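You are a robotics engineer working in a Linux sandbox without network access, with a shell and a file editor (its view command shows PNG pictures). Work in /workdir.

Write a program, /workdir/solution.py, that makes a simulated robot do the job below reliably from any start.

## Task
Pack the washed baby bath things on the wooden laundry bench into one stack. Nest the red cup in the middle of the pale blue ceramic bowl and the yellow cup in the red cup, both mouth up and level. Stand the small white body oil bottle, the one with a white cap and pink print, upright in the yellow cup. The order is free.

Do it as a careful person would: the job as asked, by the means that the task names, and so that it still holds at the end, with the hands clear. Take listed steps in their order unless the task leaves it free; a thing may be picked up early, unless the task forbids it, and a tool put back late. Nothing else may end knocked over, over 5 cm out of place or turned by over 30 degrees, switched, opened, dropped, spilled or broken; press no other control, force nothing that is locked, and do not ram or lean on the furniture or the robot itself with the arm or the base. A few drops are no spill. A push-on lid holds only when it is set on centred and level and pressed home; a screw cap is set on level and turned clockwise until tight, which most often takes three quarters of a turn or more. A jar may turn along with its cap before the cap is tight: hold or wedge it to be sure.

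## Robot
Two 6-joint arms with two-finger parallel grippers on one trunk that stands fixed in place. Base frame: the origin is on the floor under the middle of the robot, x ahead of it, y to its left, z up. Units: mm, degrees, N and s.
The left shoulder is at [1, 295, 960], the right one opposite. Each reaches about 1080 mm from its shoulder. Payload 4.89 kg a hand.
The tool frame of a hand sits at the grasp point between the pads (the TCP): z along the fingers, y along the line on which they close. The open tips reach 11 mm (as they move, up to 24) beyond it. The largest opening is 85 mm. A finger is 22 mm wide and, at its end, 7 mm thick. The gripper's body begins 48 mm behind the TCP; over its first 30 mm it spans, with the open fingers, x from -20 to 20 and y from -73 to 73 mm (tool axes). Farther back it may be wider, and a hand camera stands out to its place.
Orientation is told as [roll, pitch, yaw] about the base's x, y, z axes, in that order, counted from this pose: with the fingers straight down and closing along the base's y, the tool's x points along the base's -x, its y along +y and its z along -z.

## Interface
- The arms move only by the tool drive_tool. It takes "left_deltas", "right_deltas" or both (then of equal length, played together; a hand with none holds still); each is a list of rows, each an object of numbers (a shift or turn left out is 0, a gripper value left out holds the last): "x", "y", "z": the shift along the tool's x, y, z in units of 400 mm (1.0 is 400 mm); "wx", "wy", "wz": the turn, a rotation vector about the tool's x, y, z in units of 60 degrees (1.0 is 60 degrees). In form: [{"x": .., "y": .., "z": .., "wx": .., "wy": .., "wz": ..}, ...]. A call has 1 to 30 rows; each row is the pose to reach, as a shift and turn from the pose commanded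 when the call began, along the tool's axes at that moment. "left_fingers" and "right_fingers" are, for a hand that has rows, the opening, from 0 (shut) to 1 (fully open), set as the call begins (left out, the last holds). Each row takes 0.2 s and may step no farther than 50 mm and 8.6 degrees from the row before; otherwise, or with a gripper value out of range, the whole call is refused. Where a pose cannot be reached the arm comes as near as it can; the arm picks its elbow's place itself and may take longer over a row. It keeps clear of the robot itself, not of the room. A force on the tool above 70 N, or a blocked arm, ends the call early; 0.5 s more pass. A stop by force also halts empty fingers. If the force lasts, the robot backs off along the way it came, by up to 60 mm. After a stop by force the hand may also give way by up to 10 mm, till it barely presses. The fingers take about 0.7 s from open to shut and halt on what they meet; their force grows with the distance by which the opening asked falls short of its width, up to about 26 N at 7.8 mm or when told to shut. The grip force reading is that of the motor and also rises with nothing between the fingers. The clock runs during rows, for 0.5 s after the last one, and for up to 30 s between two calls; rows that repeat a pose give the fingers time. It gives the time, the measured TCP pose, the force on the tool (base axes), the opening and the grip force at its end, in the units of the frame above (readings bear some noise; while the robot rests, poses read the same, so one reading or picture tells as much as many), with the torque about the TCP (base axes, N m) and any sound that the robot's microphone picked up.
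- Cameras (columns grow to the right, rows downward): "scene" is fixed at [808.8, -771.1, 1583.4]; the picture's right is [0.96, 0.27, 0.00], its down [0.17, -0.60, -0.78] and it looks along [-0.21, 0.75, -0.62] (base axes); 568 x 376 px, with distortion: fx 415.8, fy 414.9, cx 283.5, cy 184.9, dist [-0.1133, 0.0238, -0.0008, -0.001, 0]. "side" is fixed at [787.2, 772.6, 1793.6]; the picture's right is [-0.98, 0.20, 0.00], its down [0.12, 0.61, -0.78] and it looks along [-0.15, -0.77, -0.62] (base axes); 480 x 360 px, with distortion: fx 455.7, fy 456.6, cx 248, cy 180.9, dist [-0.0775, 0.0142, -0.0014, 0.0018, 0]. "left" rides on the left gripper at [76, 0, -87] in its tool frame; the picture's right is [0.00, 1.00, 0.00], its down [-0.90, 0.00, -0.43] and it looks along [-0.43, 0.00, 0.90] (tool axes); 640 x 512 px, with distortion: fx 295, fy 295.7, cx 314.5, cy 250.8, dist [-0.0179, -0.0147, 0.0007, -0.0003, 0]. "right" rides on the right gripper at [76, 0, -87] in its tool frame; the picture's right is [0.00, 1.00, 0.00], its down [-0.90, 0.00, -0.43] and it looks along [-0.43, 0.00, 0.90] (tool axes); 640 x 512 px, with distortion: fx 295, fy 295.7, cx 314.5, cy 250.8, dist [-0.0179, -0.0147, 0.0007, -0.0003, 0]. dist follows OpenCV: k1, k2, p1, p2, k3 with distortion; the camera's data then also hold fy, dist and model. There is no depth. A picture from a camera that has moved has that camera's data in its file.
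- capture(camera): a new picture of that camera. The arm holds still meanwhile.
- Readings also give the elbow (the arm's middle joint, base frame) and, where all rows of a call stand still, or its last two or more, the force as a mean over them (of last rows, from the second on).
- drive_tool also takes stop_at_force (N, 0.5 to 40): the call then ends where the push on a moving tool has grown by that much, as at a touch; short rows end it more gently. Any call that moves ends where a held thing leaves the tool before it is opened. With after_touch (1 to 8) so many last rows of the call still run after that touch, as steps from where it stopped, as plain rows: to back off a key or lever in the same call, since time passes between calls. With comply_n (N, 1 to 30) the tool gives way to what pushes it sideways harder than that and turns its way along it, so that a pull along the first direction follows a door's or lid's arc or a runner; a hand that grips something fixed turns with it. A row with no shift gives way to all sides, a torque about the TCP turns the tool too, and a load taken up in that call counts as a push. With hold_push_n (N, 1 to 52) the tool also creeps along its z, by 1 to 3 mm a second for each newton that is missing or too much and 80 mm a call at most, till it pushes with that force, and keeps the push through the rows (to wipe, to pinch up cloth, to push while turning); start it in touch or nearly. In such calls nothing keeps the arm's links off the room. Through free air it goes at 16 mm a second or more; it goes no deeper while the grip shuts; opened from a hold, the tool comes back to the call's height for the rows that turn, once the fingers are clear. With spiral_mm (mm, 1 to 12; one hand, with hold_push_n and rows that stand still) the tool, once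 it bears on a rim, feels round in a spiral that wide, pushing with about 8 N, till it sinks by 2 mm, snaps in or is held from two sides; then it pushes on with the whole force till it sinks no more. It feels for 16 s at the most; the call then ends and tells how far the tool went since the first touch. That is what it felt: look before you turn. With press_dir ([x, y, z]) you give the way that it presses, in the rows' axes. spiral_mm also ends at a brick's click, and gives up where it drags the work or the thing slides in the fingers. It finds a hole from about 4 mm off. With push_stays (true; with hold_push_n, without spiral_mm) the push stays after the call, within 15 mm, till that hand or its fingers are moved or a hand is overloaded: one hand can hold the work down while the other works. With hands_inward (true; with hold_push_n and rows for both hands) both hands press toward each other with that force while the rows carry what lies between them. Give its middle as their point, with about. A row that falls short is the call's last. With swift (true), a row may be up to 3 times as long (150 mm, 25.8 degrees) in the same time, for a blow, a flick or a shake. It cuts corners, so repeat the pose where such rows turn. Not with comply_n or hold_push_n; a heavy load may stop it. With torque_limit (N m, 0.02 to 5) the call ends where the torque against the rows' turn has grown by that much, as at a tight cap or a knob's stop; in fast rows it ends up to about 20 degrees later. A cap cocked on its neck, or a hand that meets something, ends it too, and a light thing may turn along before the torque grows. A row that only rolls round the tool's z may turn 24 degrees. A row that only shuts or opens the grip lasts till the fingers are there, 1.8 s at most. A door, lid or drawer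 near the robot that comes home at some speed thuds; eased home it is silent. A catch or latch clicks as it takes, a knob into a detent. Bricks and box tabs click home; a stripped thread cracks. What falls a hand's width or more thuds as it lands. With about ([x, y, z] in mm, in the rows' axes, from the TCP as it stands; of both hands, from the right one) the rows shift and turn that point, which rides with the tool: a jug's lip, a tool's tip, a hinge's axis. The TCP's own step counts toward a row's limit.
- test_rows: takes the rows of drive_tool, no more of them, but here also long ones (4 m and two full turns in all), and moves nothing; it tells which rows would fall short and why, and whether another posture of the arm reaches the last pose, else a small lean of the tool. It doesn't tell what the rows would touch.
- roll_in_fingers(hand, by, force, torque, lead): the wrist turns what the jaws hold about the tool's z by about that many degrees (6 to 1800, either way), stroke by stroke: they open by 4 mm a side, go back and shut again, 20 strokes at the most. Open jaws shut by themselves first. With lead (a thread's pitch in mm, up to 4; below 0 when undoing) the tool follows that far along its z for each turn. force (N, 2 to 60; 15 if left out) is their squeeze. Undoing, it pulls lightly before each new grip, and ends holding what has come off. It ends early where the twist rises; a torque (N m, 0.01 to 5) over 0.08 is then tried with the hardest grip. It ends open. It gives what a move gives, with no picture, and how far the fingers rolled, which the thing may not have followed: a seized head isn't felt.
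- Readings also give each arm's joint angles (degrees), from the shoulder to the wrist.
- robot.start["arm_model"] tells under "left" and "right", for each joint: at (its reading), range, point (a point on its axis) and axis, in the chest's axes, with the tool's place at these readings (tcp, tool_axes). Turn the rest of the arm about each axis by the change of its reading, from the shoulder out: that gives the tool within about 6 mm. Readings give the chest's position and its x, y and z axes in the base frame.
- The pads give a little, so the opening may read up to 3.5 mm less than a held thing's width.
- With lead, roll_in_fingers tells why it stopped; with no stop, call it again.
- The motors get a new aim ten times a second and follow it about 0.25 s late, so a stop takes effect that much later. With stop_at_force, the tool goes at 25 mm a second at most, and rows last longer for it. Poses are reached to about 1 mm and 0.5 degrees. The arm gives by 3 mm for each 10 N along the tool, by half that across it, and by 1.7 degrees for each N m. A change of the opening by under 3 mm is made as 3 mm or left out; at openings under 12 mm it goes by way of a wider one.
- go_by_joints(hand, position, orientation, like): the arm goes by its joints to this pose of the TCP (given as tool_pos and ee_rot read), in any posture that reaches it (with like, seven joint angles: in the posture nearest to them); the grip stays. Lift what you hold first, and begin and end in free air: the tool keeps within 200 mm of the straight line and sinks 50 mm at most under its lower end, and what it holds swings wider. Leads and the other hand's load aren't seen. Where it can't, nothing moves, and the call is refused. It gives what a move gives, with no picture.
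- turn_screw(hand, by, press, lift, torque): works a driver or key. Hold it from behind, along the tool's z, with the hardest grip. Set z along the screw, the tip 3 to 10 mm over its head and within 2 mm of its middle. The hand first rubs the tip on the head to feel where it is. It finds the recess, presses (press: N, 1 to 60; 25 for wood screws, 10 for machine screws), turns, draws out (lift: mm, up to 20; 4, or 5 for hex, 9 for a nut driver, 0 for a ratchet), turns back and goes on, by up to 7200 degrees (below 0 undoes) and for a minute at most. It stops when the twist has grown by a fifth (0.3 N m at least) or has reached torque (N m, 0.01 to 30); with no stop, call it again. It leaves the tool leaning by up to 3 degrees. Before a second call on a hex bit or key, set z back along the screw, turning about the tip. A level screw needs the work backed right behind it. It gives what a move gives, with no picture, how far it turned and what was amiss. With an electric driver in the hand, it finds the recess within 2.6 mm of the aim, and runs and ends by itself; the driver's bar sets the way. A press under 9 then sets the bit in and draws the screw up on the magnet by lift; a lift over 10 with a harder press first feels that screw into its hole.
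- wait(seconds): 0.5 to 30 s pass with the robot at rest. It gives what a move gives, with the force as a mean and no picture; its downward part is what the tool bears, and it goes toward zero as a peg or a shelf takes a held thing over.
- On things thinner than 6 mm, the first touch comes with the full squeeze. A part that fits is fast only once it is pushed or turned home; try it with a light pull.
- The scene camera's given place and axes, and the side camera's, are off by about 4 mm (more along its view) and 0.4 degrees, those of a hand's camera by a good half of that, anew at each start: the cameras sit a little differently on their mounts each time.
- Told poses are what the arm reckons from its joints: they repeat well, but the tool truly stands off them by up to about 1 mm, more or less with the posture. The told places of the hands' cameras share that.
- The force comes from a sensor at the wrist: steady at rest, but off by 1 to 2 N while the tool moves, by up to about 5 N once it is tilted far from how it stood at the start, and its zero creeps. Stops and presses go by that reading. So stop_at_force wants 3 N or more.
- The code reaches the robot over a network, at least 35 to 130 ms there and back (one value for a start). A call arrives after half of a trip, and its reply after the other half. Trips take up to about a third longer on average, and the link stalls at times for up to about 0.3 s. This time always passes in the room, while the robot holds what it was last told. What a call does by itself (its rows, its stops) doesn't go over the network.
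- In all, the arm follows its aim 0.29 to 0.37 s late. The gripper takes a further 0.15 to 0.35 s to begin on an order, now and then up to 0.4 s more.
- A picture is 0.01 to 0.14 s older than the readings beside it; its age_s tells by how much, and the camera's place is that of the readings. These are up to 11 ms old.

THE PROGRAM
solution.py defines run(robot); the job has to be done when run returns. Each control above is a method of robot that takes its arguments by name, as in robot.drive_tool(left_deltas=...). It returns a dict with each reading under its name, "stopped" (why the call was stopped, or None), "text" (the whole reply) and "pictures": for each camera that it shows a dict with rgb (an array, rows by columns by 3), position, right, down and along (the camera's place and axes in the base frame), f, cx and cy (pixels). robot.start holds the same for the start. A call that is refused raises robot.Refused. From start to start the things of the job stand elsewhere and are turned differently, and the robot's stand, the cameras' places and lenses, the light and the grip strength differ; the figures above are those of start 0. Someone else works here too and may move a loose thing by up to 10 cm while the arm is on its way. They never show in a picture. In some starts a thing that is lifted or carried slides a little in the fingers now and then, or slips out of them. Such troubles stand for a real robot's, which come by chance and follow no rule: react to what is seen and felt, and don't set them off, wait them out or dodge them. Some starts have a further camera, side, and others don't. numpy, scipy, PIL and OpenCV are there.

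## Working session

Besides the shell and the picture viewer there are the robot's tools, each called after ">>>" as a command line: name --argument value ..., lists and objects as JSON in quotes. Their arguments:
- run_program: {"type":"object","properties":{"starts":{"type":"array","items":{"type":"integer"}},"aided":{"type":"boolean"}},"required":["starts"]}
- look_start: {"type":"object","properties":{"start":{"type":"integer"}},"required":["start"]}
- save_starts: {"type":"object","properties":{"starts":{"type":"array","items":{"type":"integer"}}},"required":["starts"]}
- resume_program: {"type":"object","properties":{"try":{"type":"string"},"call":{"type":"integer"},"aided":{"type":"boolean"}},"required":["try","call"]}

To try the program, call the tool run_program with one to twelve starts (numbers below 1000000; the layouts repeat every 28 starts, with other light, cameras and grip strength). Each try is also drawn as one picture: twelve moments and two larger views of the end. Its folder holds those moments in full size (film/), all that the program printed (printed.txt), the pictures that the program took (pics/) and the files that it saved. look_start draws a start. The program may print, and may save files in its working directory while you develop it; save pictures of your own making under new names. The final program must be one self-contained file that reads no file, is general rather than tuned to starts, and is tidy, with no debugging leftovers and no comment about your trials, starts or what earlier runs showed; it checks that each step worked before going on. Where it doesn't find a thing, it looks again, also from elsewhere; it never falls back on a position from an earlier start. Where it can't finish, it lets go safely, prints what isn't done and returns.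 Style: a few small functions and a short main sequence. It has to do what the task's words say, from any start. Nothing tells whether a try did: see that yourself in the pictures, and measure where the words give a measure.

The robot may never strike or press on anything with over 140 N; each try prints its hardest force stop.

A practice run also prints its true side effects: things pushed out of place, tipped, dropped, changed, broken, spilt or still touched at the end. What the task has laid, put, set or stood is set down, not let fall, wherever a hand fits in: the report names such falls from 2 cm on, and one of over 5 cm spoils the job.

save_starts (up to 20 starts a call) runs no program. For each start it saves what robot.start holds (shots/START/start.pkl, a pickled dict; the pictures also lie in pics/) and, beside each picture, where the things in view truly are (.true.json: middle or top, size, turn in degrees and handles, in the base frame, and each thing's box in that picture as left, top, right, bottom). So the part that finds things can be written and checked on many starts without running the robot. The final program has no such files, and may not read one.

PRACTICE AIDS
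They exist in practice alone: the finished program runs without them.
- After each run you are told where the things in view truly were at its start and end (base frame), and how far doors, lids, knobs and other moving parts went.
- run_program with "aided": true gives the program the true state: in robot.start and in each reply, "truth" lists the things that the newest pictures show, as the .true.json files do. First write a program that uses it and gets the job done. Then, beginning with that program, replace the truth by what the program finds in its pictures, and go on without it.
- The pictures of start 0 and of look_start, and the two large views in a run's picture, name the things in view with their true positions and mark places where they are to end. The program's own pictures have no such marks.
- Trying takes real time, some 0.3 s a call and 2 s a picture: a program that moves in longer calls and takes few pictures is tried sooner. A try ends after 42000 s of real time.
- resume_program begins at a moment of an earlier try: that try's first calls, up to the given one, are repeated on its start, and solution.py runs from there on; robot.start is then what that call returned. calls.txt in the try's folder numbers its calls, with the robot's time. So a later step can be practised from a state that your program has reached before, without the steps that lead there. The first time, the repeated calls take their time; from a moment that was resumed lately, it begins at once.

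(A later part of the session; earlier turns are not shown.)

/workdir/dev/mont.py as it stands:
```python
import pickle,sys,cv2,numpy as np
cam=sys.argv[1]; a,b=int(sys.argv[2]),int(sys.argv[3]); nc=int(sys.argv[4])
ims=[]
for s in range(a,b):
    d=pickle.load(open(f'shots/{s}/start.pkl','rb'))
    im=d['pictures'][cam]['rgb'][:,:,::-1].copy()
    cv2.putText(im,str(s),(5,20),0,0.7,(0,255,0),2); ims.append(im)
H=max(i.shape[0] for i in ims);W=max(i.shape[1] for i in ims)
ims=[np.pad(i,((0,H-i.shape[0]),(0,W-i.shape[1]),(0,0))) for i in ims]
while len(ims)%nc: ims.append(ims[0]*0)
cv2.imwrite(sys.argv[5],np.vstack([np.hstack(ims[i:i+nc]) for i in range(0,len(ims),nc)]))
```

View /workdir/dev/m1.png

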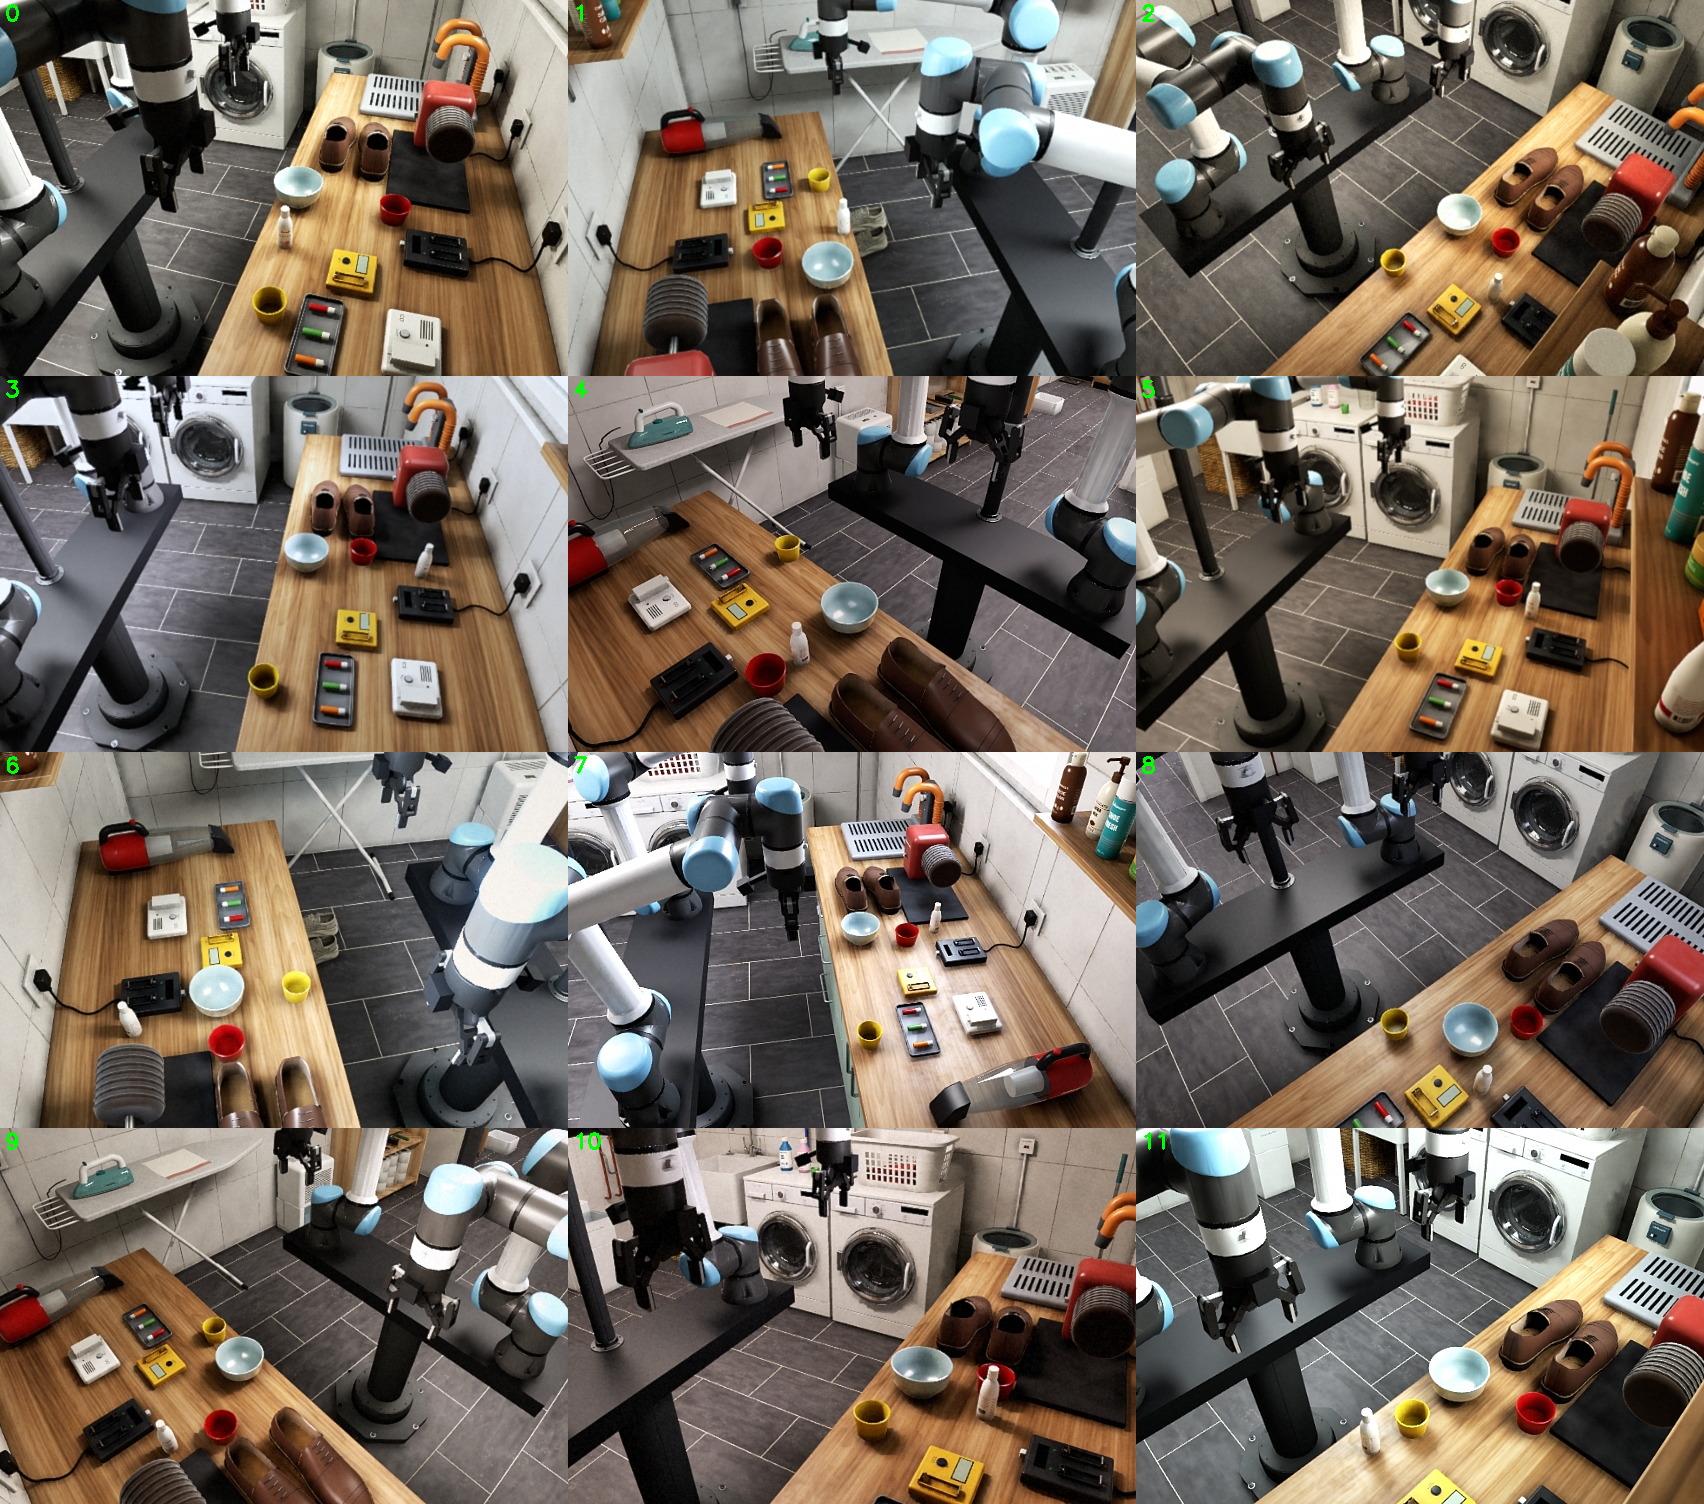

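View /workdir/dev/m2.png

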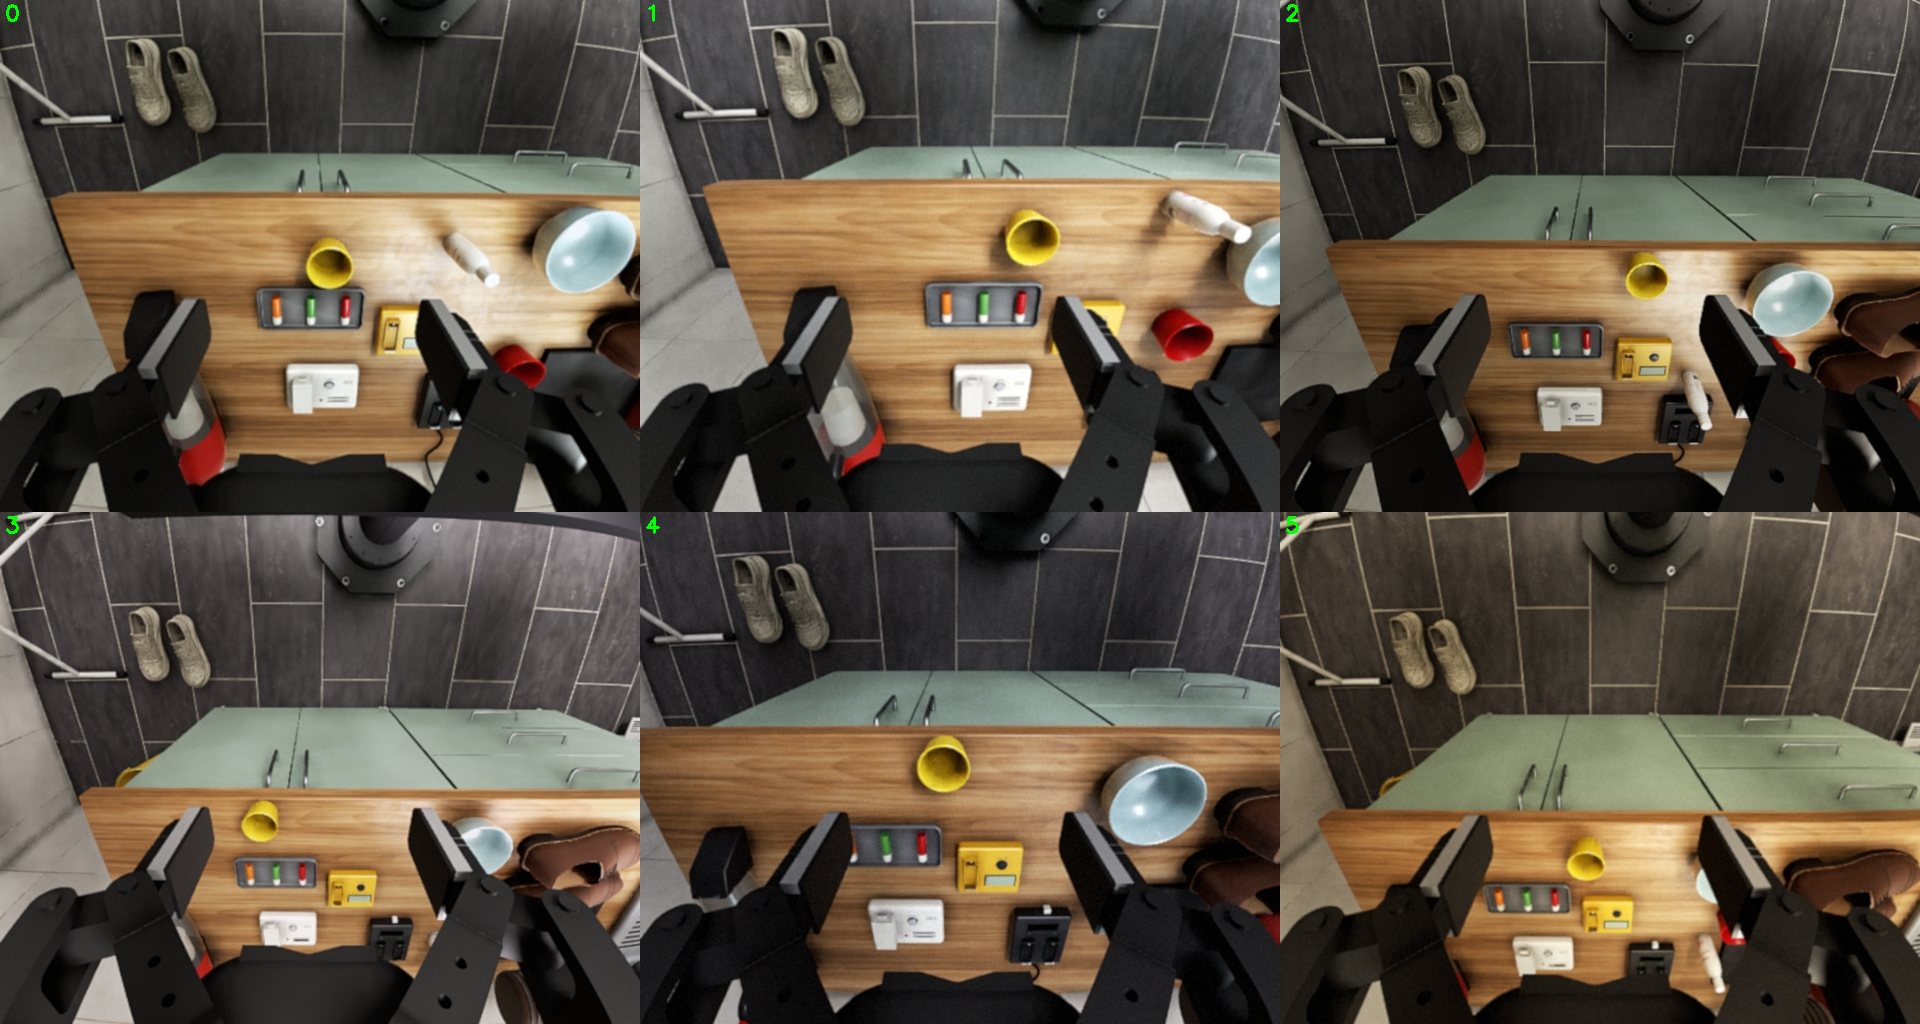

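```bash
cd /workdir; python3 dev/mont.py side 0 12 4 dev/m1.png; cat > dev/stand.py <<'E'
import pickle,json,glob,numpy as np
for s in range(28):
    T={}
    for ss in (s,s+28):
      for f in glob.glob(f'shots/{ss}/pics/*.true.json'):
        for t in json.load(open(f))['things']:
            T[(t['name'],tuple(t.get('centre',t.get('top'))))]=t
    print(s,[(k[0][:12],k[1],t.get('yaw')) for k,t in T.items() if k[0] in('leather shoe','battery tray')])
    for k,t in T.items():
        if k[0] in('stacking cup','rinse bowl','travel bottle'):
            x,y,_=k[1]; print('      ',k[0],t['size'][0],int(np.hypot(x-60,y-420)),int(np.hypot(x-60,y+420)),end='')
    print()
for s in range(0,40,3):
    d=pickle.load(open(f'shots/{s}/start.pkl','rb'))
    for c,p in d['pictures'].items(): print(s,c,p['rgb'].shape,p['position'],p['f'],p['fy'],p['cx'],p['cy'],p['dist'],p['model'])
E
python3 dev/stand.py
```

```text
0 [('battery tray', (760.0, -360.0, 906.0), -90.0), ('leather shoe', (694.0, 272.0, 949.0), 2.0)]
       stacking cup 74.0 915 915       rinse bowl 120.0 708 717       stacking cup 64.0 966 611       travel bottle 32.0 818 643
1 [('battery tray', (760.0, -360.0, 906.0), -90.0), ('leather shoe', (694.0, 272.0, 949.0), 2.0)]
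       stacking cup 74.0 883 828       rinse bowl 120.0 725 752       stacking cup 64.0 930 590       travel bottle 32.0 764 622
2 [('leather shoe', (744.0, 322.0, 949.0), 2.0), ('leather shoe', (851.0, 312.0, 949.0), 2.0)]
       stacking cup 74.0 848 922       rinse bowl 120.0 730 794       stacking cup 64.0 837 653       travel bottle 32.0 965 915
3 [('battery tray', (810.0, -310.0, 906.0), -90.0)]
       stacking cup 74.0 860 962       rinse bowl 120.0 737 811       stacking cup 64.0 959 609       travel bottle 32.0 1028 1080
4 [('battery tray', (760.0, -310.0, 906.0), -90.0), ('leather shoe', (694.0, 322.0, 949.0), 2.0)]
       stacking cup 74.0 892 937       rinse bowl 120.0 700 756       stacking cup 64.0 841 584       travel bottle 32.0 821 874
5 [('leather shoe', (794.0, 322.0, 949.0), 2.0)]
       stacking cup 74.0 907 1004       rinse bowl 120.0 781 837       stacking cup 64.0 911 713       travel bottle 32.0 994 1046
6 [('leather shoe', (694.0, 272.0, 949.0), 2.0), ('leather shoe', (801.0, 262.0, 949.0), 2.0)]
       stacking cup 74.0 834 892       rinse bowl 120.0 901 838       stacking cup 64.0 753 688       travel bottle 32.0 1047 1032
7 [('leather shoe', (694.0, 272.0, 949.0), 2.0), ('battery tray', (760.0, -360.0, 906.0), -90.0)]
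       stacking cup 74.0 875 863       rinse bowl 120.0 734 764       stacking cup 64.0 978 570       travel bottle 32.0 951 971
8 []
       stacking cup 74.0 844 990       rinse bowl 120.0 827 870       stacking cup 64.0 784 707       travel bottle 32.0 944 930
9 [('leather shoe', (794.0, 272.0, 949.0), 2.0), ('leather shoe', (901.0, 262.0, 949.0), 2.0), ('battery tray', (860.0, -360.0, 906.0), -90.0)]
       stacking cup 74.0 907 961       rinse bowl 120.0 838 778       stacking cup 64.0 911 709       travel bottle 32.0 1026 1036
10 [('leather shoe', (794.0, 372.0, 949.0), 2.0)]
       stacking cup 74.0 891 1031       rinse bowl 120.0 782 889       stacking cup 64.0 830 779       travel bottle 32.0 920 992
11 [('leather shoe', (694.0, 372.0, 949.0), 2.0), ('battery tray', (760.0, -260.0, 906.0), -90.0), ('leather shoe', (801.0, 362.0, 949.0), 2.0)]
       stacking cup 74.0 796 950       rinse bowl 120.0 664 804       stacking cup 64.0 736 723       travel bottle 32.0 774 661
12 [('leather shoe', (744.0, 322.0, 949.0), 2.0)]
       stacking cup 74.0 860 962       rinse bowl 120.0 729 796       stacking cup 64.0 910 683       travel bottle 32.0 778 703
13 [('battery tray', (810.0, -260.0, 906.0), -90.0)]
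       stacking cup 74.0 908 944       rinse bowl 120.0 714 862       stacking cup 64.0 818 764       travel bottle 32.0 1004 1078
14 [('battery tray', (810.0, -310.0, 906.0), -90.0)]
       stacking cup 74.0 860 962       rinse bowl 120.0 749 837       stacking cup 64.0 978 603       travel bottle 32.0 981 936
15 [('battery tray', (810.0, -310.0, 906.0), -90.0)]
       stacking cup 74.0 860 962       rinse bowl 120.0 737 801       stacking cup 64.0 849 703       travel bottle 32.0 1104 986
16 []
       stacking cup 74.0 926 925       rinse bowl 120.0 801 754       stacking cup 64.0 934 639       travel bottle 32.0 878 947
17 []
       stacking cup 74.0 844 990       rinse bowl 120.0 709 821       stacking cup 64.0 785 719       travel bottle 32.0 990 1078
18 [('leather shoe', (794.0, 372.0, 949.0), 2.0)]
       stacking cup 74.0 891 1031       rinse bowl 120.0 744 858       stacking cup 64.0 922 682       travel bottle 32.0 913 925
19 [('leather shoe', (744.0, 322.0, 949.0), 2.0)]
       stacking cup 74.0 860 962       rinse bowl 120.0 802 790       stacking cup 64.0 958 627       travel bottle 32.0 970 1002
20 [('leather shoe', (794.0, 322.0, 949.0), 2.0)]
       stacking cup 74.0 907 1004       rinse bowl 120.0 818 820       stacking cup 64.0 932 668       travel bottle 32.0 968 939
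21 [('leather shoe', (744.0, 322.0, 949.0), 2.0), ('battery tray', (810.0, -310.0, 906.0), -90.0), ('leather shoe', (851.0, 312.0, 949.0), 2.0)]
       stacking cup 74.0 921 926       rinse bowl 120.0 817 725       stacking cup 64.0 929 662       travel bottle 32.0 799 900
22 [('battery tray', (810.0, -310.0, 906.0), -90.0), ('leather shoe', (744.0, 322.0, 949.0), 2.0)]
       stacking cup 74.0 896 931       rinse bowl 120.0 755 790       stacking cup 64.0 920 620       travel bottle 32.0 817 683
23 [('battery tray', (810.0, -360.0, 906.0), -90.0)]
       stacking cup 74.0 964 894       rinse bowl 120.0 843 689       stacking cup 64.0 1015 651       travel bottle 32.0 1094 834
24 [('leather shoe', (744.0, 372.0, 949.0), 2.0), ('battery tray', (810.0, -260.0, 906.0), -90.0), ('leather shoe', (851.0, 362.0, 949.0), 2.0)]
       stacking cup 74.0 844 990       rinse bowl 120.0 754 805       stacking cup 64.0 860 651       travel bottle 32.0 987 1080
25 [('leather shoe', (744.0, 372.0, 949.0), 2.0), ('leather shoe', (851.0, 362.0, 949.0), 2.0)]
       stacking cup 74.0 713 880       rinse bowl 120.0 781 814       stacking cup 64.0 876 689       travel bottle 32.0 1064 985
26 []
       stacking cup 74.0 860 962       rinse bowl 120.0 732 787       stacking cup 64.0 828 662       travel bottle 32.0 967 935
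27 [('battery tray', (810.0, -360.0, 906.0), -90.0)]
       stacking cup 74.0 880 935       rinse bowl 120.0 787 762       stacking cup 64.0 1056 653       travel bottle 32.0 1103 899
0 scene (376, 568, 3) [ 808.8 -771.1 1583.4] 415.8 414.9 283.5 184.9 [-0.1133  0.0238 -0.0008 -0.001   0.    ] radial
0 right (512, 640, 3) [ 472.3 -355.2 1298.3] 295.0 295.7 314.5 250.8 [-0.0179 -0.0147  0.0007 -0.0003  0.    ] radial
0 left (512, 640, 3) [ 390.9   80.1 1273.4] 295.0 295.7 314.5 250.8 [-0.0179 -0.0147  0.0007 -0.0003  0.    ] radial
0 side (360, 480, 3) [ 787.2  772.6 1793.6] 455.7 456.6 248.0 180.9 [-0.0775  0.0142 -0.0014  0.0018  0.    ] radial
3 scene (376, 568, 3) [ 756.  -760.7 1698.9] 411.6 410.7 283.5 184.9 [-0.1133  0.0238 -0.0008 -0.001   0.    ] radial
3 right (512, 640, 3) [ 336.6 -233.1 1362.7] 295.0 295.7 314.5 250.8 [-0.0179 -0.0147  0.0007 -0.0003  0.    ] radial
3 left (512, 640, 3) [ 295.4  114.9 1357.1] 295.0 295.7 314.5 250.8 [-0.0179 -0.0147  0.0007 -0.0003  0.    ] radial
3 side (360, 480, 3) [ 661.8  546.7 1698.9] 381.2 382.0 248.0 180.9 [-0.0775  0.0142 -0.0014  0.0018  0.    ] radial
6 scene (376, 568, 3) [ 779.5  511.8 1795.6] 464.4 463.4 283.5 184.9 [-0.1133  0.0238 -0.0008 -0.001   0.    ] radial
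6 right (512, 640, 3) [ 344.2 -221.5 1349.5] 295.0 295.7 314.5 250.8 [-0.0179 -0.0147  0.0007 -0.0003  0.    ] radial
6 left (512, 640, 3) [ 422.7  255.  1327.9] 295.0 295.7 314.5 250.8 [-0.0179 -0.0147  0.0007 -0.0003  0.    ] radial
6 side (360, 480, 3) [1012.5 -383.  1796.3] 386.0 386.8 248.0 180.9 [-0.0775  0.0142 -0.0014  0.0018  0.    ] radial
9 scene (376, 568, 3) [1076.9  475.4 1720.7] 394.5 393.6 283.5 184.9 [-0.1133  0.0238 -0.0008 -0.001   0.    ] radial
9 right (512, 640, 3) [ 353.1 -203.5 1364.6] 295.0 295.7 314.5 250.8 [-0.0179 -0.0147  0.0007 -0.0003  0.    ] radial
9 left (512, 640, 3) [ 471.8  253.  1273.4] 295.0 295.7 314.5 250.8 [-0.0179 -0.0147  0.0007 -0.0003  0.    ] radial
9 side (360, 480, 3) [ 579.9 -560.3 1720.6] 450.9 451.8 248.0 180.9 [-0.0775  0.0142 -0.0014  0.0018  0.    ] radial
12 scene (376, 568, 3) [1012.3  600.9 1505. ] 394.0 393.1 283.5 184.9 [-0.1133  0.0238 -0.0008 -0.001   0.    ] radial
12 right (512, 640, 3) [ 339.8 -230.  1344.9] 295.0 295.7 314.5 250.8 [-0.0179 -0.0147  0.0007 -0.0003  0.    ] radial
12 left (512, 640, 3) [ 428.7  244.2 1322.7] 295.0 295.7 314.5 250.8 [-0.0179 -0.0147  0.0007 -0.0003  0.    ] radial
12 side (360, 480, 3) [ 833.9 -679.8 1522.8] 406.2 407.0 248.0 180.9 [-0.0775  0.0142 -0.0014  0.0018  0.    ] radial
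15 scene (376, 568, 3) [ 678.1  470.8 1778.1] 464.4 463.4 283.5 184.9 [-0.1133  0.0238 -0.0008 -0.001   0.    ] radial
15 right (512, 640, 3) [ 434.4 -233.  1260.3] 295.0 295.7 314.5 250.8 [-0.0179 -0.0147  0.0007 -0.0003  0.    ] radial
15 left (512, 640, 3) [ 356.2  194.2 1319.8] 295.0 295.7 314.5 250.8 [-0.0179 -0.0147  0.0007 -0.0003  0.    ] radial
15 side (360, 480, 3) [1116.1 -328.6 1778.1] 337.0 337.7 248.0 180.9 [-0.0775  0.0142 -0.0014  0.0018  0.    ] radial
18 scene (376, 568, 3) [1054.1 -499.6 1653.9] 440.0 439.1 283.5 184.9 [-0.1133  0.0238 -0.0008 -0.001   0.    ] radial
18 right (512, 640, 3) [ 346.3 -217.2 1354.5] 295.0 295.7 314.5 250.8 [-0.0179 -0.0147  0.0007 -0.0003  0.    ] radial
18 left (512, 640, 3) [ 435.8  229.4 1260. ] 295.0 295.7 314.5 250.8 [-0.0179 -0.0147  0.0007 -0.0003  0.    ] radial
18 side (360, 480, 3) [ 539.3  525.9 1694.6] 455.7 456.6 248.0 180.9 [-0.0775  0.0142 -0.0014  0.0018  0.    ] radial
21 scene (376, 568, 3) [ 906.6 -484.3 1683.8] 412.5 411.6 283.5 184.9 [-0.1133  0.0238 -0.0008 -0.001   0.    ] radial
21 right (512, 640, 3) [ 437.9 -223.9 1266. ] 295.0 295.7 314.5 250.8 [-0.0179 -0.0147  0.0007 -0.0003  0.    ] radial
21 left (512, 640, 3) [ 450.5  196.2 1273.5] 295.0 295.7 314.5 250.8 [-0.0179 -0.0147  0.0007 -0.0003  0.    ] radial
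21 side (360, 480, 3) [ 923.9  626.  1952.9] 455.7 456.6 248.0 180.9 [-0.0775  0.0142 -0.0014  0.0018  0.    ] radial
24 scene (376, 568, 3) [ 933.7 -527.4 1682. ] 450.6 449.6 283.5 184.9 [-0.1133  0.0238 -0.0008 -0.001   0.    ] radial
24 right (512, 640, 3) [ 459.8 -164.7 1264.7] 295.0 295.7 314.5 250.8 [-0.0179 -0.0147  0.0007 -0.0003  0.    ] radial
24 left (512, 640, 3) [ 465.9  251.1 1296.1] 295.0 295.7 314.5 250.8 [-0.0179 -0.0147  0.0007 -0.0003  0.    ] radial
24 side (360, 480, 3) [ 988.9  633.5 1559.7] 425.7 426.6 248.0 180.9 [-0.0775  0.0142 -0.0014  0.0018  0.    ] radial
27 scene (376, 568, 3) [ 706.7 -838.8 1611.9] 387.2 386.3 283.5 184.9 [-0.1133  0.0238 -0.0008 -0.001   0.    ] radial
27 right (512, 640, 3) [ 452.5 -381.5 1268.4] 295.0 295.7 314.5 250.8 [-0.0179 -0.0147  0.0007 -0.0003  0.    ] radial
27 left (512, 640, 3) [ 341.8  546.9 1279.1] 295.0 295.7 314.5 250.8 [-0.0179 -0.0147  0.0007 -0.0003  0.    ] radial
27 side (360, 480, 3) [ 926.2  657.9 1885.9] 390.3 391.1 248.0 180.9 [-0.0775  0.0142 -0.0014  0.0018  0.    ] radial
30 scene (376, 568, 3) [1031.9  528.  1509.6] 412.1 411.2 283.5 184.9 [-0.1133  0.0238 -0.0008 -0.001   0.    ] radial
30 right (512, 640, 3) [ 366.7 -173.5 1321.3] 295.0 295.7 314.5 250.8 [-0.0179 -0.0147  0.0007 -0.0003  0.    ] radial
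30 left (512, 640, 3) [ 367.2  168.3 1337.9] 295.0 295.7 314.5 250.8 [-0.0179 -0.0147  0.0007 -0.0003  0.    ] radial
30 side (360, 480, 3) [ 299.1 -564.7 1509.7] 429.3 430.2 248.0 180.9 [-0.0775  0.0142 -0.0014  0.0018  0.    ] radial
33 scene (376, 568, 3) [ 754.9 -642.8 1704.9] 441.8 440.8 283.5 184.9 [-0.1133  0.0238 -0.0008 -0.001   0.    ] radial
33 right (512, 640, 3) [ 293.9 -118.1 1363.4] 295.0 295.7 314.5 250.8 [-0.0179 -0.0147  0.0007 -0.0003  0.    ] radial
33 left (512, 640, 3) [ 288.7  132.1 1357.5] 295.0 295.7 314.5 250.8 [-0.0179 -0.0147  0.0007 -0.0003  0.    ] radial
33 side (360, 480, 3) [ 614.4  593.3 1663.4] 403.4 404.2 248.0 180.9 [-0.0775  0.0142 -0.0014  0.0018  0.    ] radial
36 scene (376, 568, 3) [ 773.   738.8 1484.1] 457.5 456.4 283.5 184.9 [-0.1133  0.0238 -0.0008 -0.001   0.    ] radial
36 right (512, 640, 3) [ 370.3 -162.2 1328.9] 295.0 295.7 314.5 250.8 [-0.0179 -0.0147  0.0007 -0.0003  0.    ] radial
36 left (512, 640, 3) [ 334.5  236.4 1346. ] 295.0 295.7 314.5 250.8 [-0.0179 -0.0147  0.0007 -0.0003  0.    ] radial
36 side (360, 480, 3) [ 808.7 -557.6 1626.9] 451.2 452.1 248.0 180.9 [-0.0775  0.0142 -0.0014  0.0018  0.    ] radial
39 scene (376, 568, 3) [ 960.1 -373.8 1619.7] 464.4 463.4 283.5 184.9 [-0.1133  0.0238 -0.0008 -0.001   0.    ] radial
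39 right (512, 640, 3) [ 371.8 -158.2 1306. ] 295.0 295.7 314.5 250.8 [-0.0179 -0.0147  0.0007 -0.0003  0.    ] radial
39 left (512, 640, 3) [ 410.2  280.4 1322.5] 295.0 295.7 314.5 250.8 [-0.0179 -0.0147  0.0007 -0.0003  0.    ] radial
39 side (360, 480, 3) [ 901.1  534.8 1619.6] 372.8 373.5 248.0 180.9 [-0.0775  0.0142 -0.0014  0.0018  0.    ] radial
```

View /workdir/dev/m1.png

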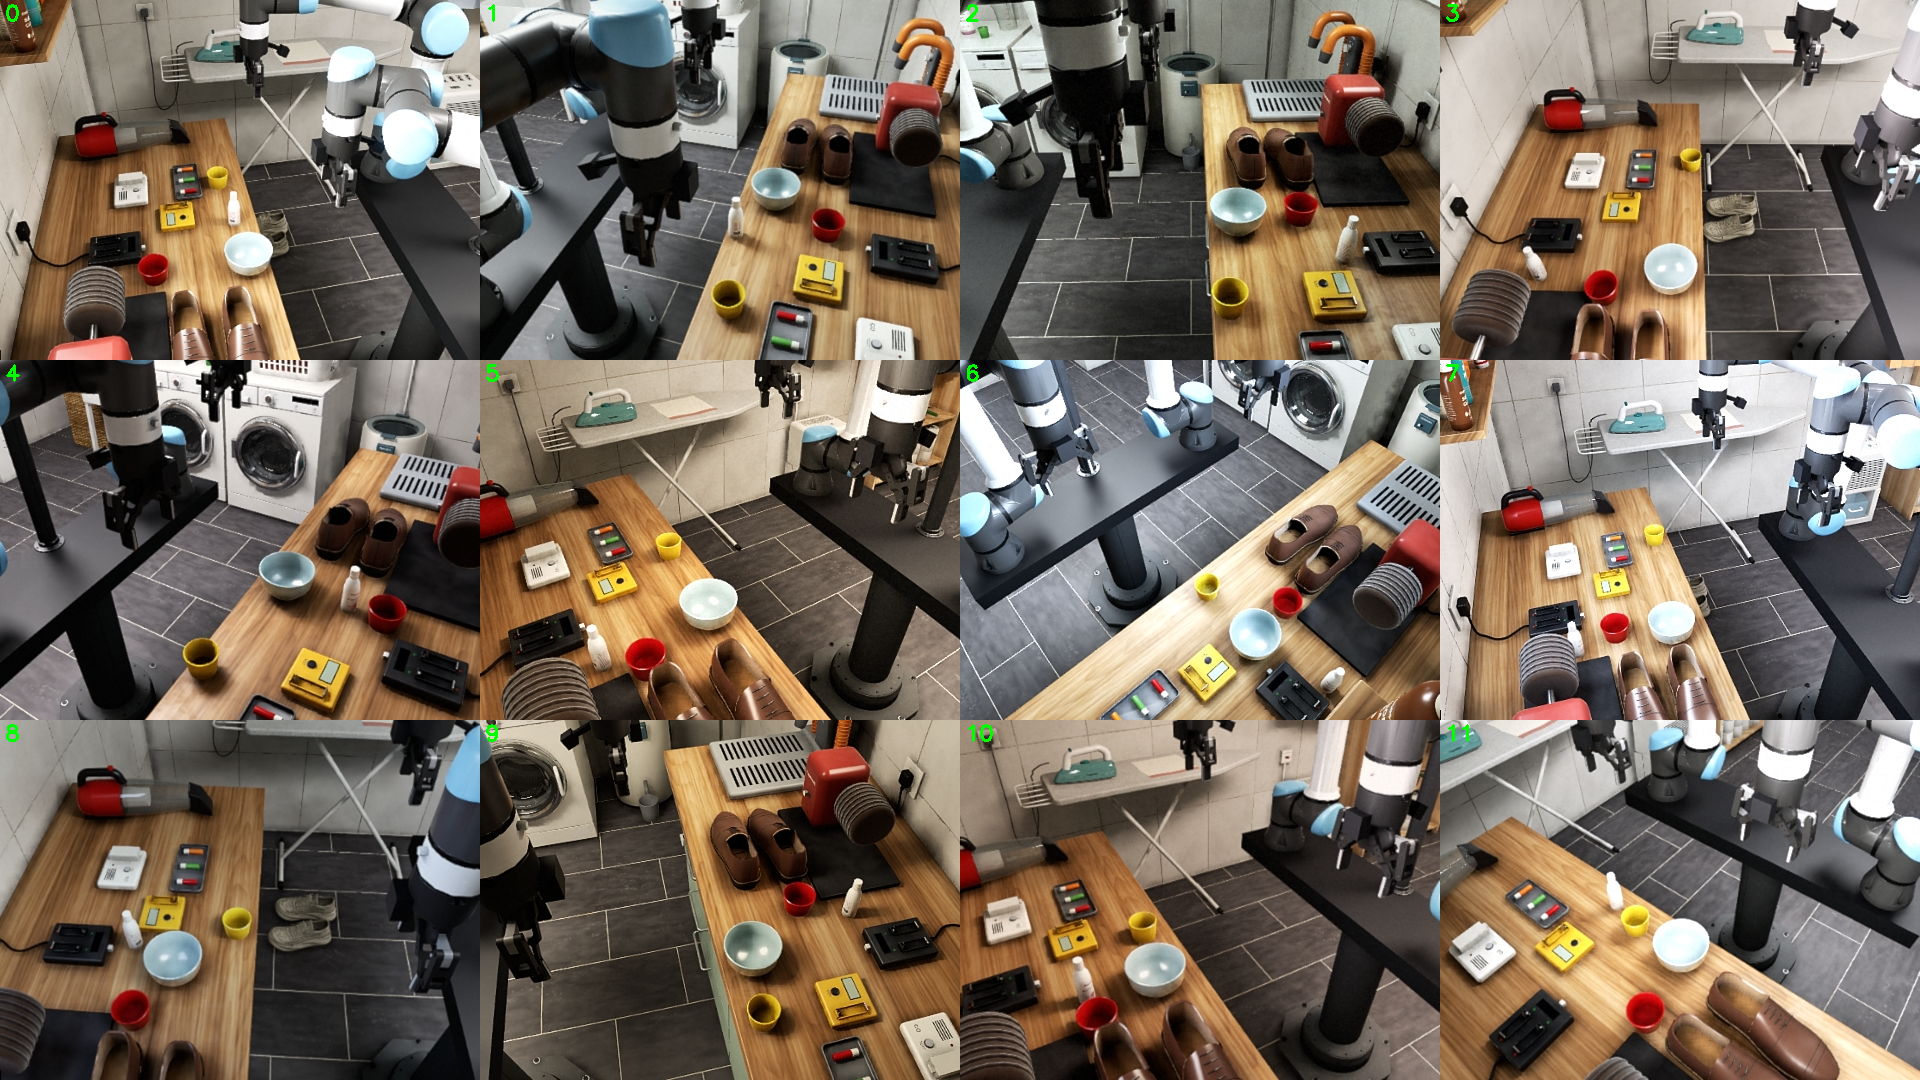

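```bash
cd /workdir; cat > dev/cam.py <<'E'
import numpy as np, cv2, pickle, json, glob
def K(p): return np.array([[p['f'],0,p['cx']],[0,p.get('fy',p['f']),p['cy']],[0,0,1.]])
def RC(p): return np.array([p['right'],p['down'],p['along']],float)
def proj(p,X):
    X=np.asarray(X,float).reshape(-1,3); c=(X-np.array(p['position']))@RC(p).T
    uv,_=cv2.projectPoints(c,np.zeros(3),np.zeros(3),K(p),np.array(p['dist'],float)); return uv.reshape(-1,2)
def ray(p,uv):
    n=cv2.undistortPoints(np.asarray(uv,float).reshape(-1,1,2),K(p),np.array(p['dist'],float)).reshape(-1,2)
    d=np.c_[n,np.ones(len(n))]@RC(p); return d/np.linalg.norm(d,axis=1,keepdims=True)
def onz(p,uv,z):
    d=ray(p,uv); o=np.array(p['position']); return o+d*((z-o[2])/d[:,2:3])
def load(s): return pickle.load(open(f'/workdir/shots/{s}/start.pkl','rb'))
def truth(s):
    T={}
    for f in glob.glob(f'/workdir/shots/{s}/pics/*.true.json'):
        for t in json.load(open(f))['things']:
            n=t['name']
            if n=='stacking cup': n='red' if t['size'][0]>70 else 'yellow'
            n={'rinse bowl':'bowl','travel bottle':'bottle'}.get(n,n)
            T[n]=t
    return T
E
cat > dev/grip.py <<'E'
from cam import *
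out=[]
for s,c,h in [(1,'side','right'),(2,'side','right'),(4,'side','right'),(6,'side','right'),(11,'scene','right'),(10,'scene','right'),(4,'scene','left'),(3,'scene','right')]:
    d=load(s); p=d['pictures'][c]; t=np.array(d[h+'_tool_pos'])
    uv=proj(p,t+[0,0,90])[0]; k=4; 
    sc=np.linalg.norm(t-p['position'])/p['f']; w=int(150/sc); k=240/w
    M=np.array([[k,0,240-k*uv[0]],[0,k,240-k*uv[1]]])
    im=cv2.warpAffine(p['rgb'][:,:,::-1],M,(480,480),flags=cv2.INTER_CUBIC)
    im=(255*(im/255.)**0.55).astype(np.uint8)
    def P(X): return tuple(((proj(p,t+np.array(X)*[-1,1,-1])[0]-uv)*k+240).astype(int))
    for X in [(0,0,0),(76,0,-87),(0,0,-48),(0,0,-142),(-50,0,-87)]: cv2.circle(im,P(X),3,(0,0,255),-1)
    out.append(im)
cv2.imwrite('m1.png',np.vstack([np.hstack(out[:4]),np.hstack(out[4:])]))
E
cd dev; python3 grip.py
```

```text
(no output)
```

View /workdir/dev/m1.png

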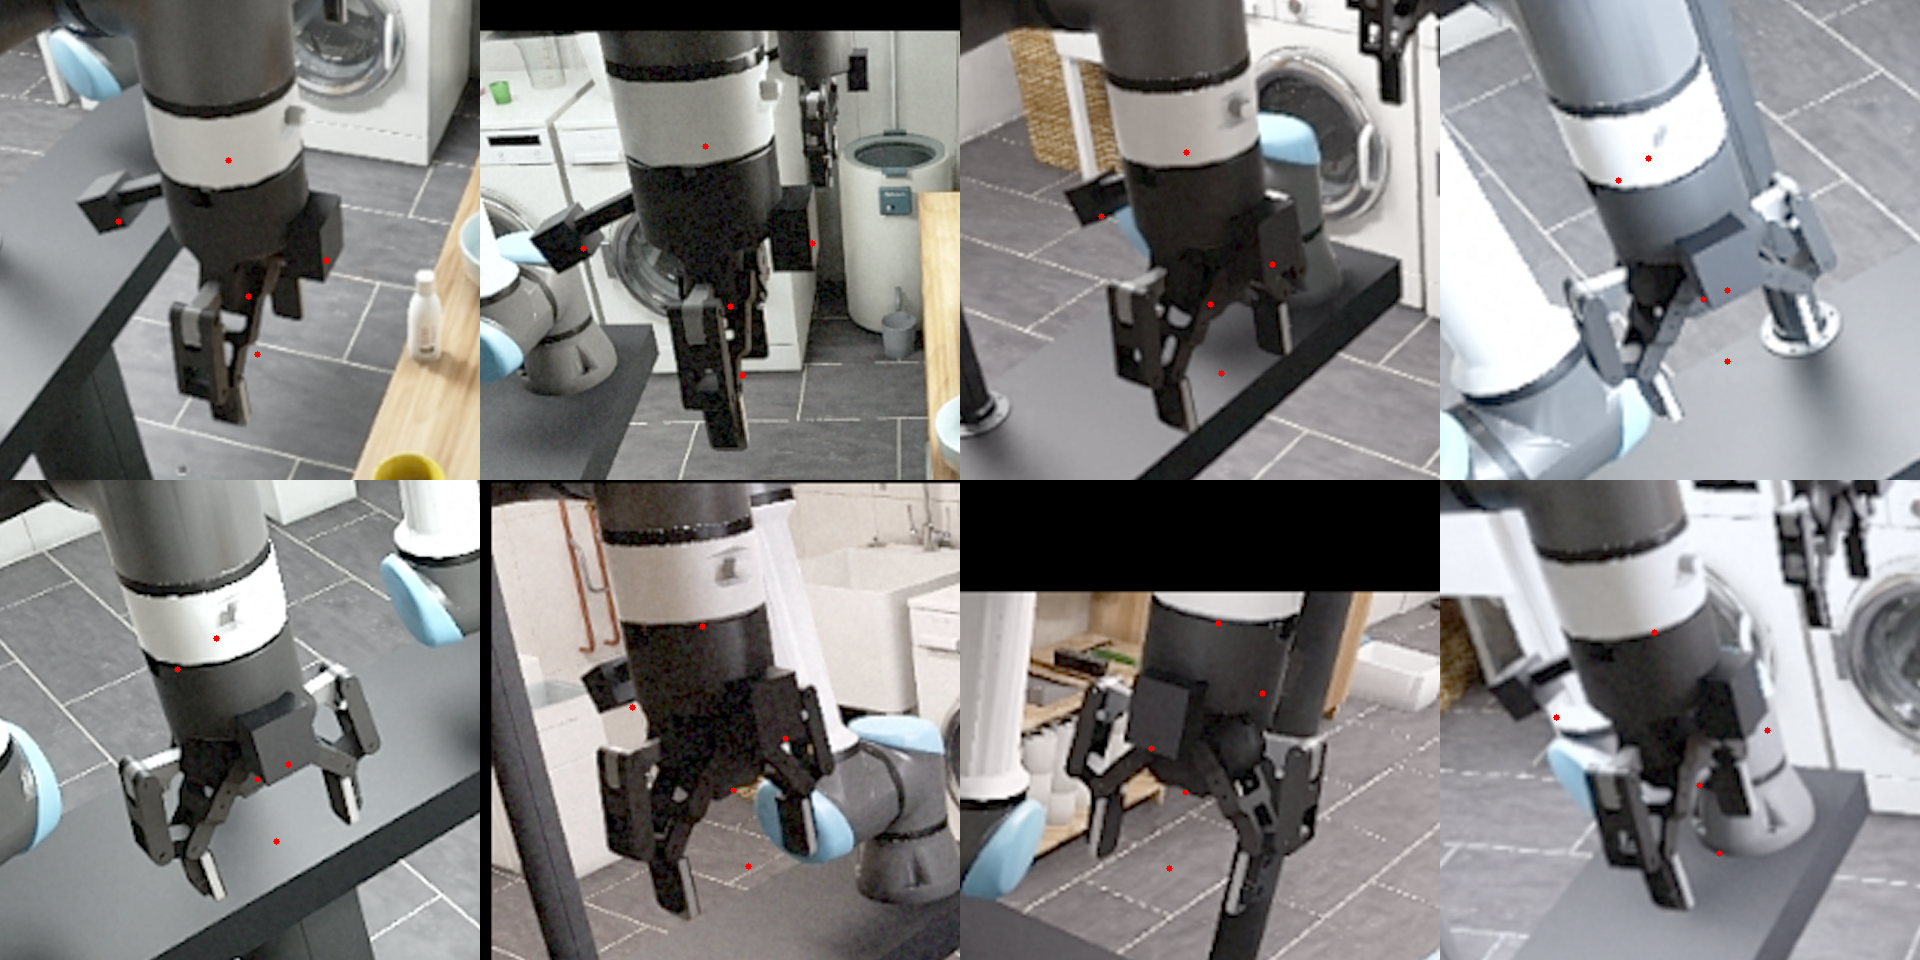

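```bash
cd /workdir; cat > dev/lib0.py <<'E'
import numpy as np, cv2, pickle
from scipy.spatial.transform import Rotation as Rot
R0=np.diag([-1.,1,-1])
def ori(az,tilt,spin=0):
    return Rot.from_euler('z',az,degrees=True).as_matrix()@Rot.from_euler('y',-tilt,degrees=True).as_matrix()@Rot.from_euler('z',spin,degrees=True).as_matrix()@R0
class Bot:
    def __init__(s,robot): s.r=robot; s.last=robot.start; s.n=0
    def pose(s,h): return np.array(s.last[h+'_tool_pos'],float),Rot.from_euler('xyz',s.last[h+'_ee_rot'],degrees=True).as_matrix()@R0
    def move(s,h,p,R=None,fingers=None,step=30,hold=1,**kw):
        while True:
            p0,Ra=s.pose(h); R=Ra if R is None else R
            d=Ra.T@(np.array(p,float)-p0); w=Rot.from_matrix(Ra.T@R).as_rotvec(degrees=True)
            n=max(1,int(np.ceil(max(np.linalg.norm(d)/step,np.linalg.norm(w)/7))))
            f=[(i+1)/n for i in range(n)]+[1]*hold
            rows=[dict(zip(('x','y','z','wx','wy','wz'),map(float,np.r_[d*a/400,w*a/60]))) for a in f[:30]]
            a={h+'_deltas':rows}
            if fingers is not None: a[h+'_fingers']=fingers/85
            s.last=s.r.drive_tool(**a,**kw)
            L=s.last
            print('move',h,np.round(p,1),'->',L[h+'_tool_pos'],L[h+'_ee_rot'],'F',L[h+'_force'],'open',L[h+'_opening'],L[h+'_finger_force'],'t',L['t'],L['stopped'],list(L.get('pictures',{})))
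            if n<=30 or L['stopped']: return L
    def grip(s,h,o,n=6):
        s.last=L=s.r.drive_tool(**{h+'_deltas':[{}]*n,h+'_fingers':o/85})
        print('grip',o,L[h+'_tool_pos'],'F',L[h+'_force'],'open',L[h+'_opening'],L[h+'_finger_force'],L['stopped']); return L
    def snap(s,c,tag=''):
        L=s.r.capture(camera=c); p=L['pictures'][c]
        pickle.dump(dict(pic=p,state={k:v for k,v in s.last.items() if k!='pictures'},truth=L.get('truth')),open(f'snap{s.n:02d}_{c}_{tag}.pkl','wb')); s.n+=1
        return L
def things(L):
    T={}
    for t in L['truth']:
        n=t['name']
        if n=='stacking cup': n='red' if t['size'][0]>70 else 'yellow'
        T[{'rinse bowl':'bowl','travel bottle':'bottle'}.get(n,n)]=t
    return T
E
cat dev/lib0.py > solution.py; cat >> solution.py <<'E'
def run(robot):
    b=Bot(robot); print(type(robot.start['truth']), str(robot.start['truth'])[:300])
    T=things(robot.start)
    red,bowl,yel,bot=[np.array(T[k]['centre']) for k in('red','bowl','yellow','bottle')]
    L=b.move('right',[500,-450,1250]); print(L['text']); print(L.keys())
    for x,y,z in[(700,250,1250),(700,100,1250),(780,100,1200),(700,-50,1250)]:
        b.move('left',[x,y,z],ori(0,0)); L=b.snap('left','survey')
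    print(L['text']); print(L.keys())
    b.move('left',[red[0],red[1],1010],ori(-20,0)); b.snap('left','red')
    b.move('left',[red[0]-40,red[1]-20,1030],ori(-20,25)); b.snap('left','red')
    b.move('left',[red[0],red[1],1060],ori(-20,0))
    b.move('left',[bowl[0],bowl[1],1060],ori(-20,0))
    b.move('left',[bowl[0],bowl[1],1000],ori(-20,0)); b.snap('left','bowl')
    b.move('left',[bowl[0],bowl[1],1100],ori(-20,0))
    b.move('left',[550,300,1200],ori(0,0))
    b.move('right',[yel[0],yel[1],1100],ori(0,0))
    b.move('right',[yel[0],yel[1],990],ori(0,0)); b.snap('right','yel')
    b.move('right',[yel[0]-60,yel[1],990],ori(0,35)); b.snap('right','yel')
    b.move('right',[yel[0],yel[1],1100],ori(0,0))
    b.move('right',[bot[0],bot[1],1100],ori(0,0)); b.snap('right','bot')
    b.move('right',[bot[0]-60,bot[1],1050],ori(0,0)); b.snap('right','bot')
    b.move('right',[bot[0]-60,bot[1],1000],ori(0,40)); b.snap('right','bot'); b.snap('scene'); b.snap('side')
E
```

```text
(no output)
```

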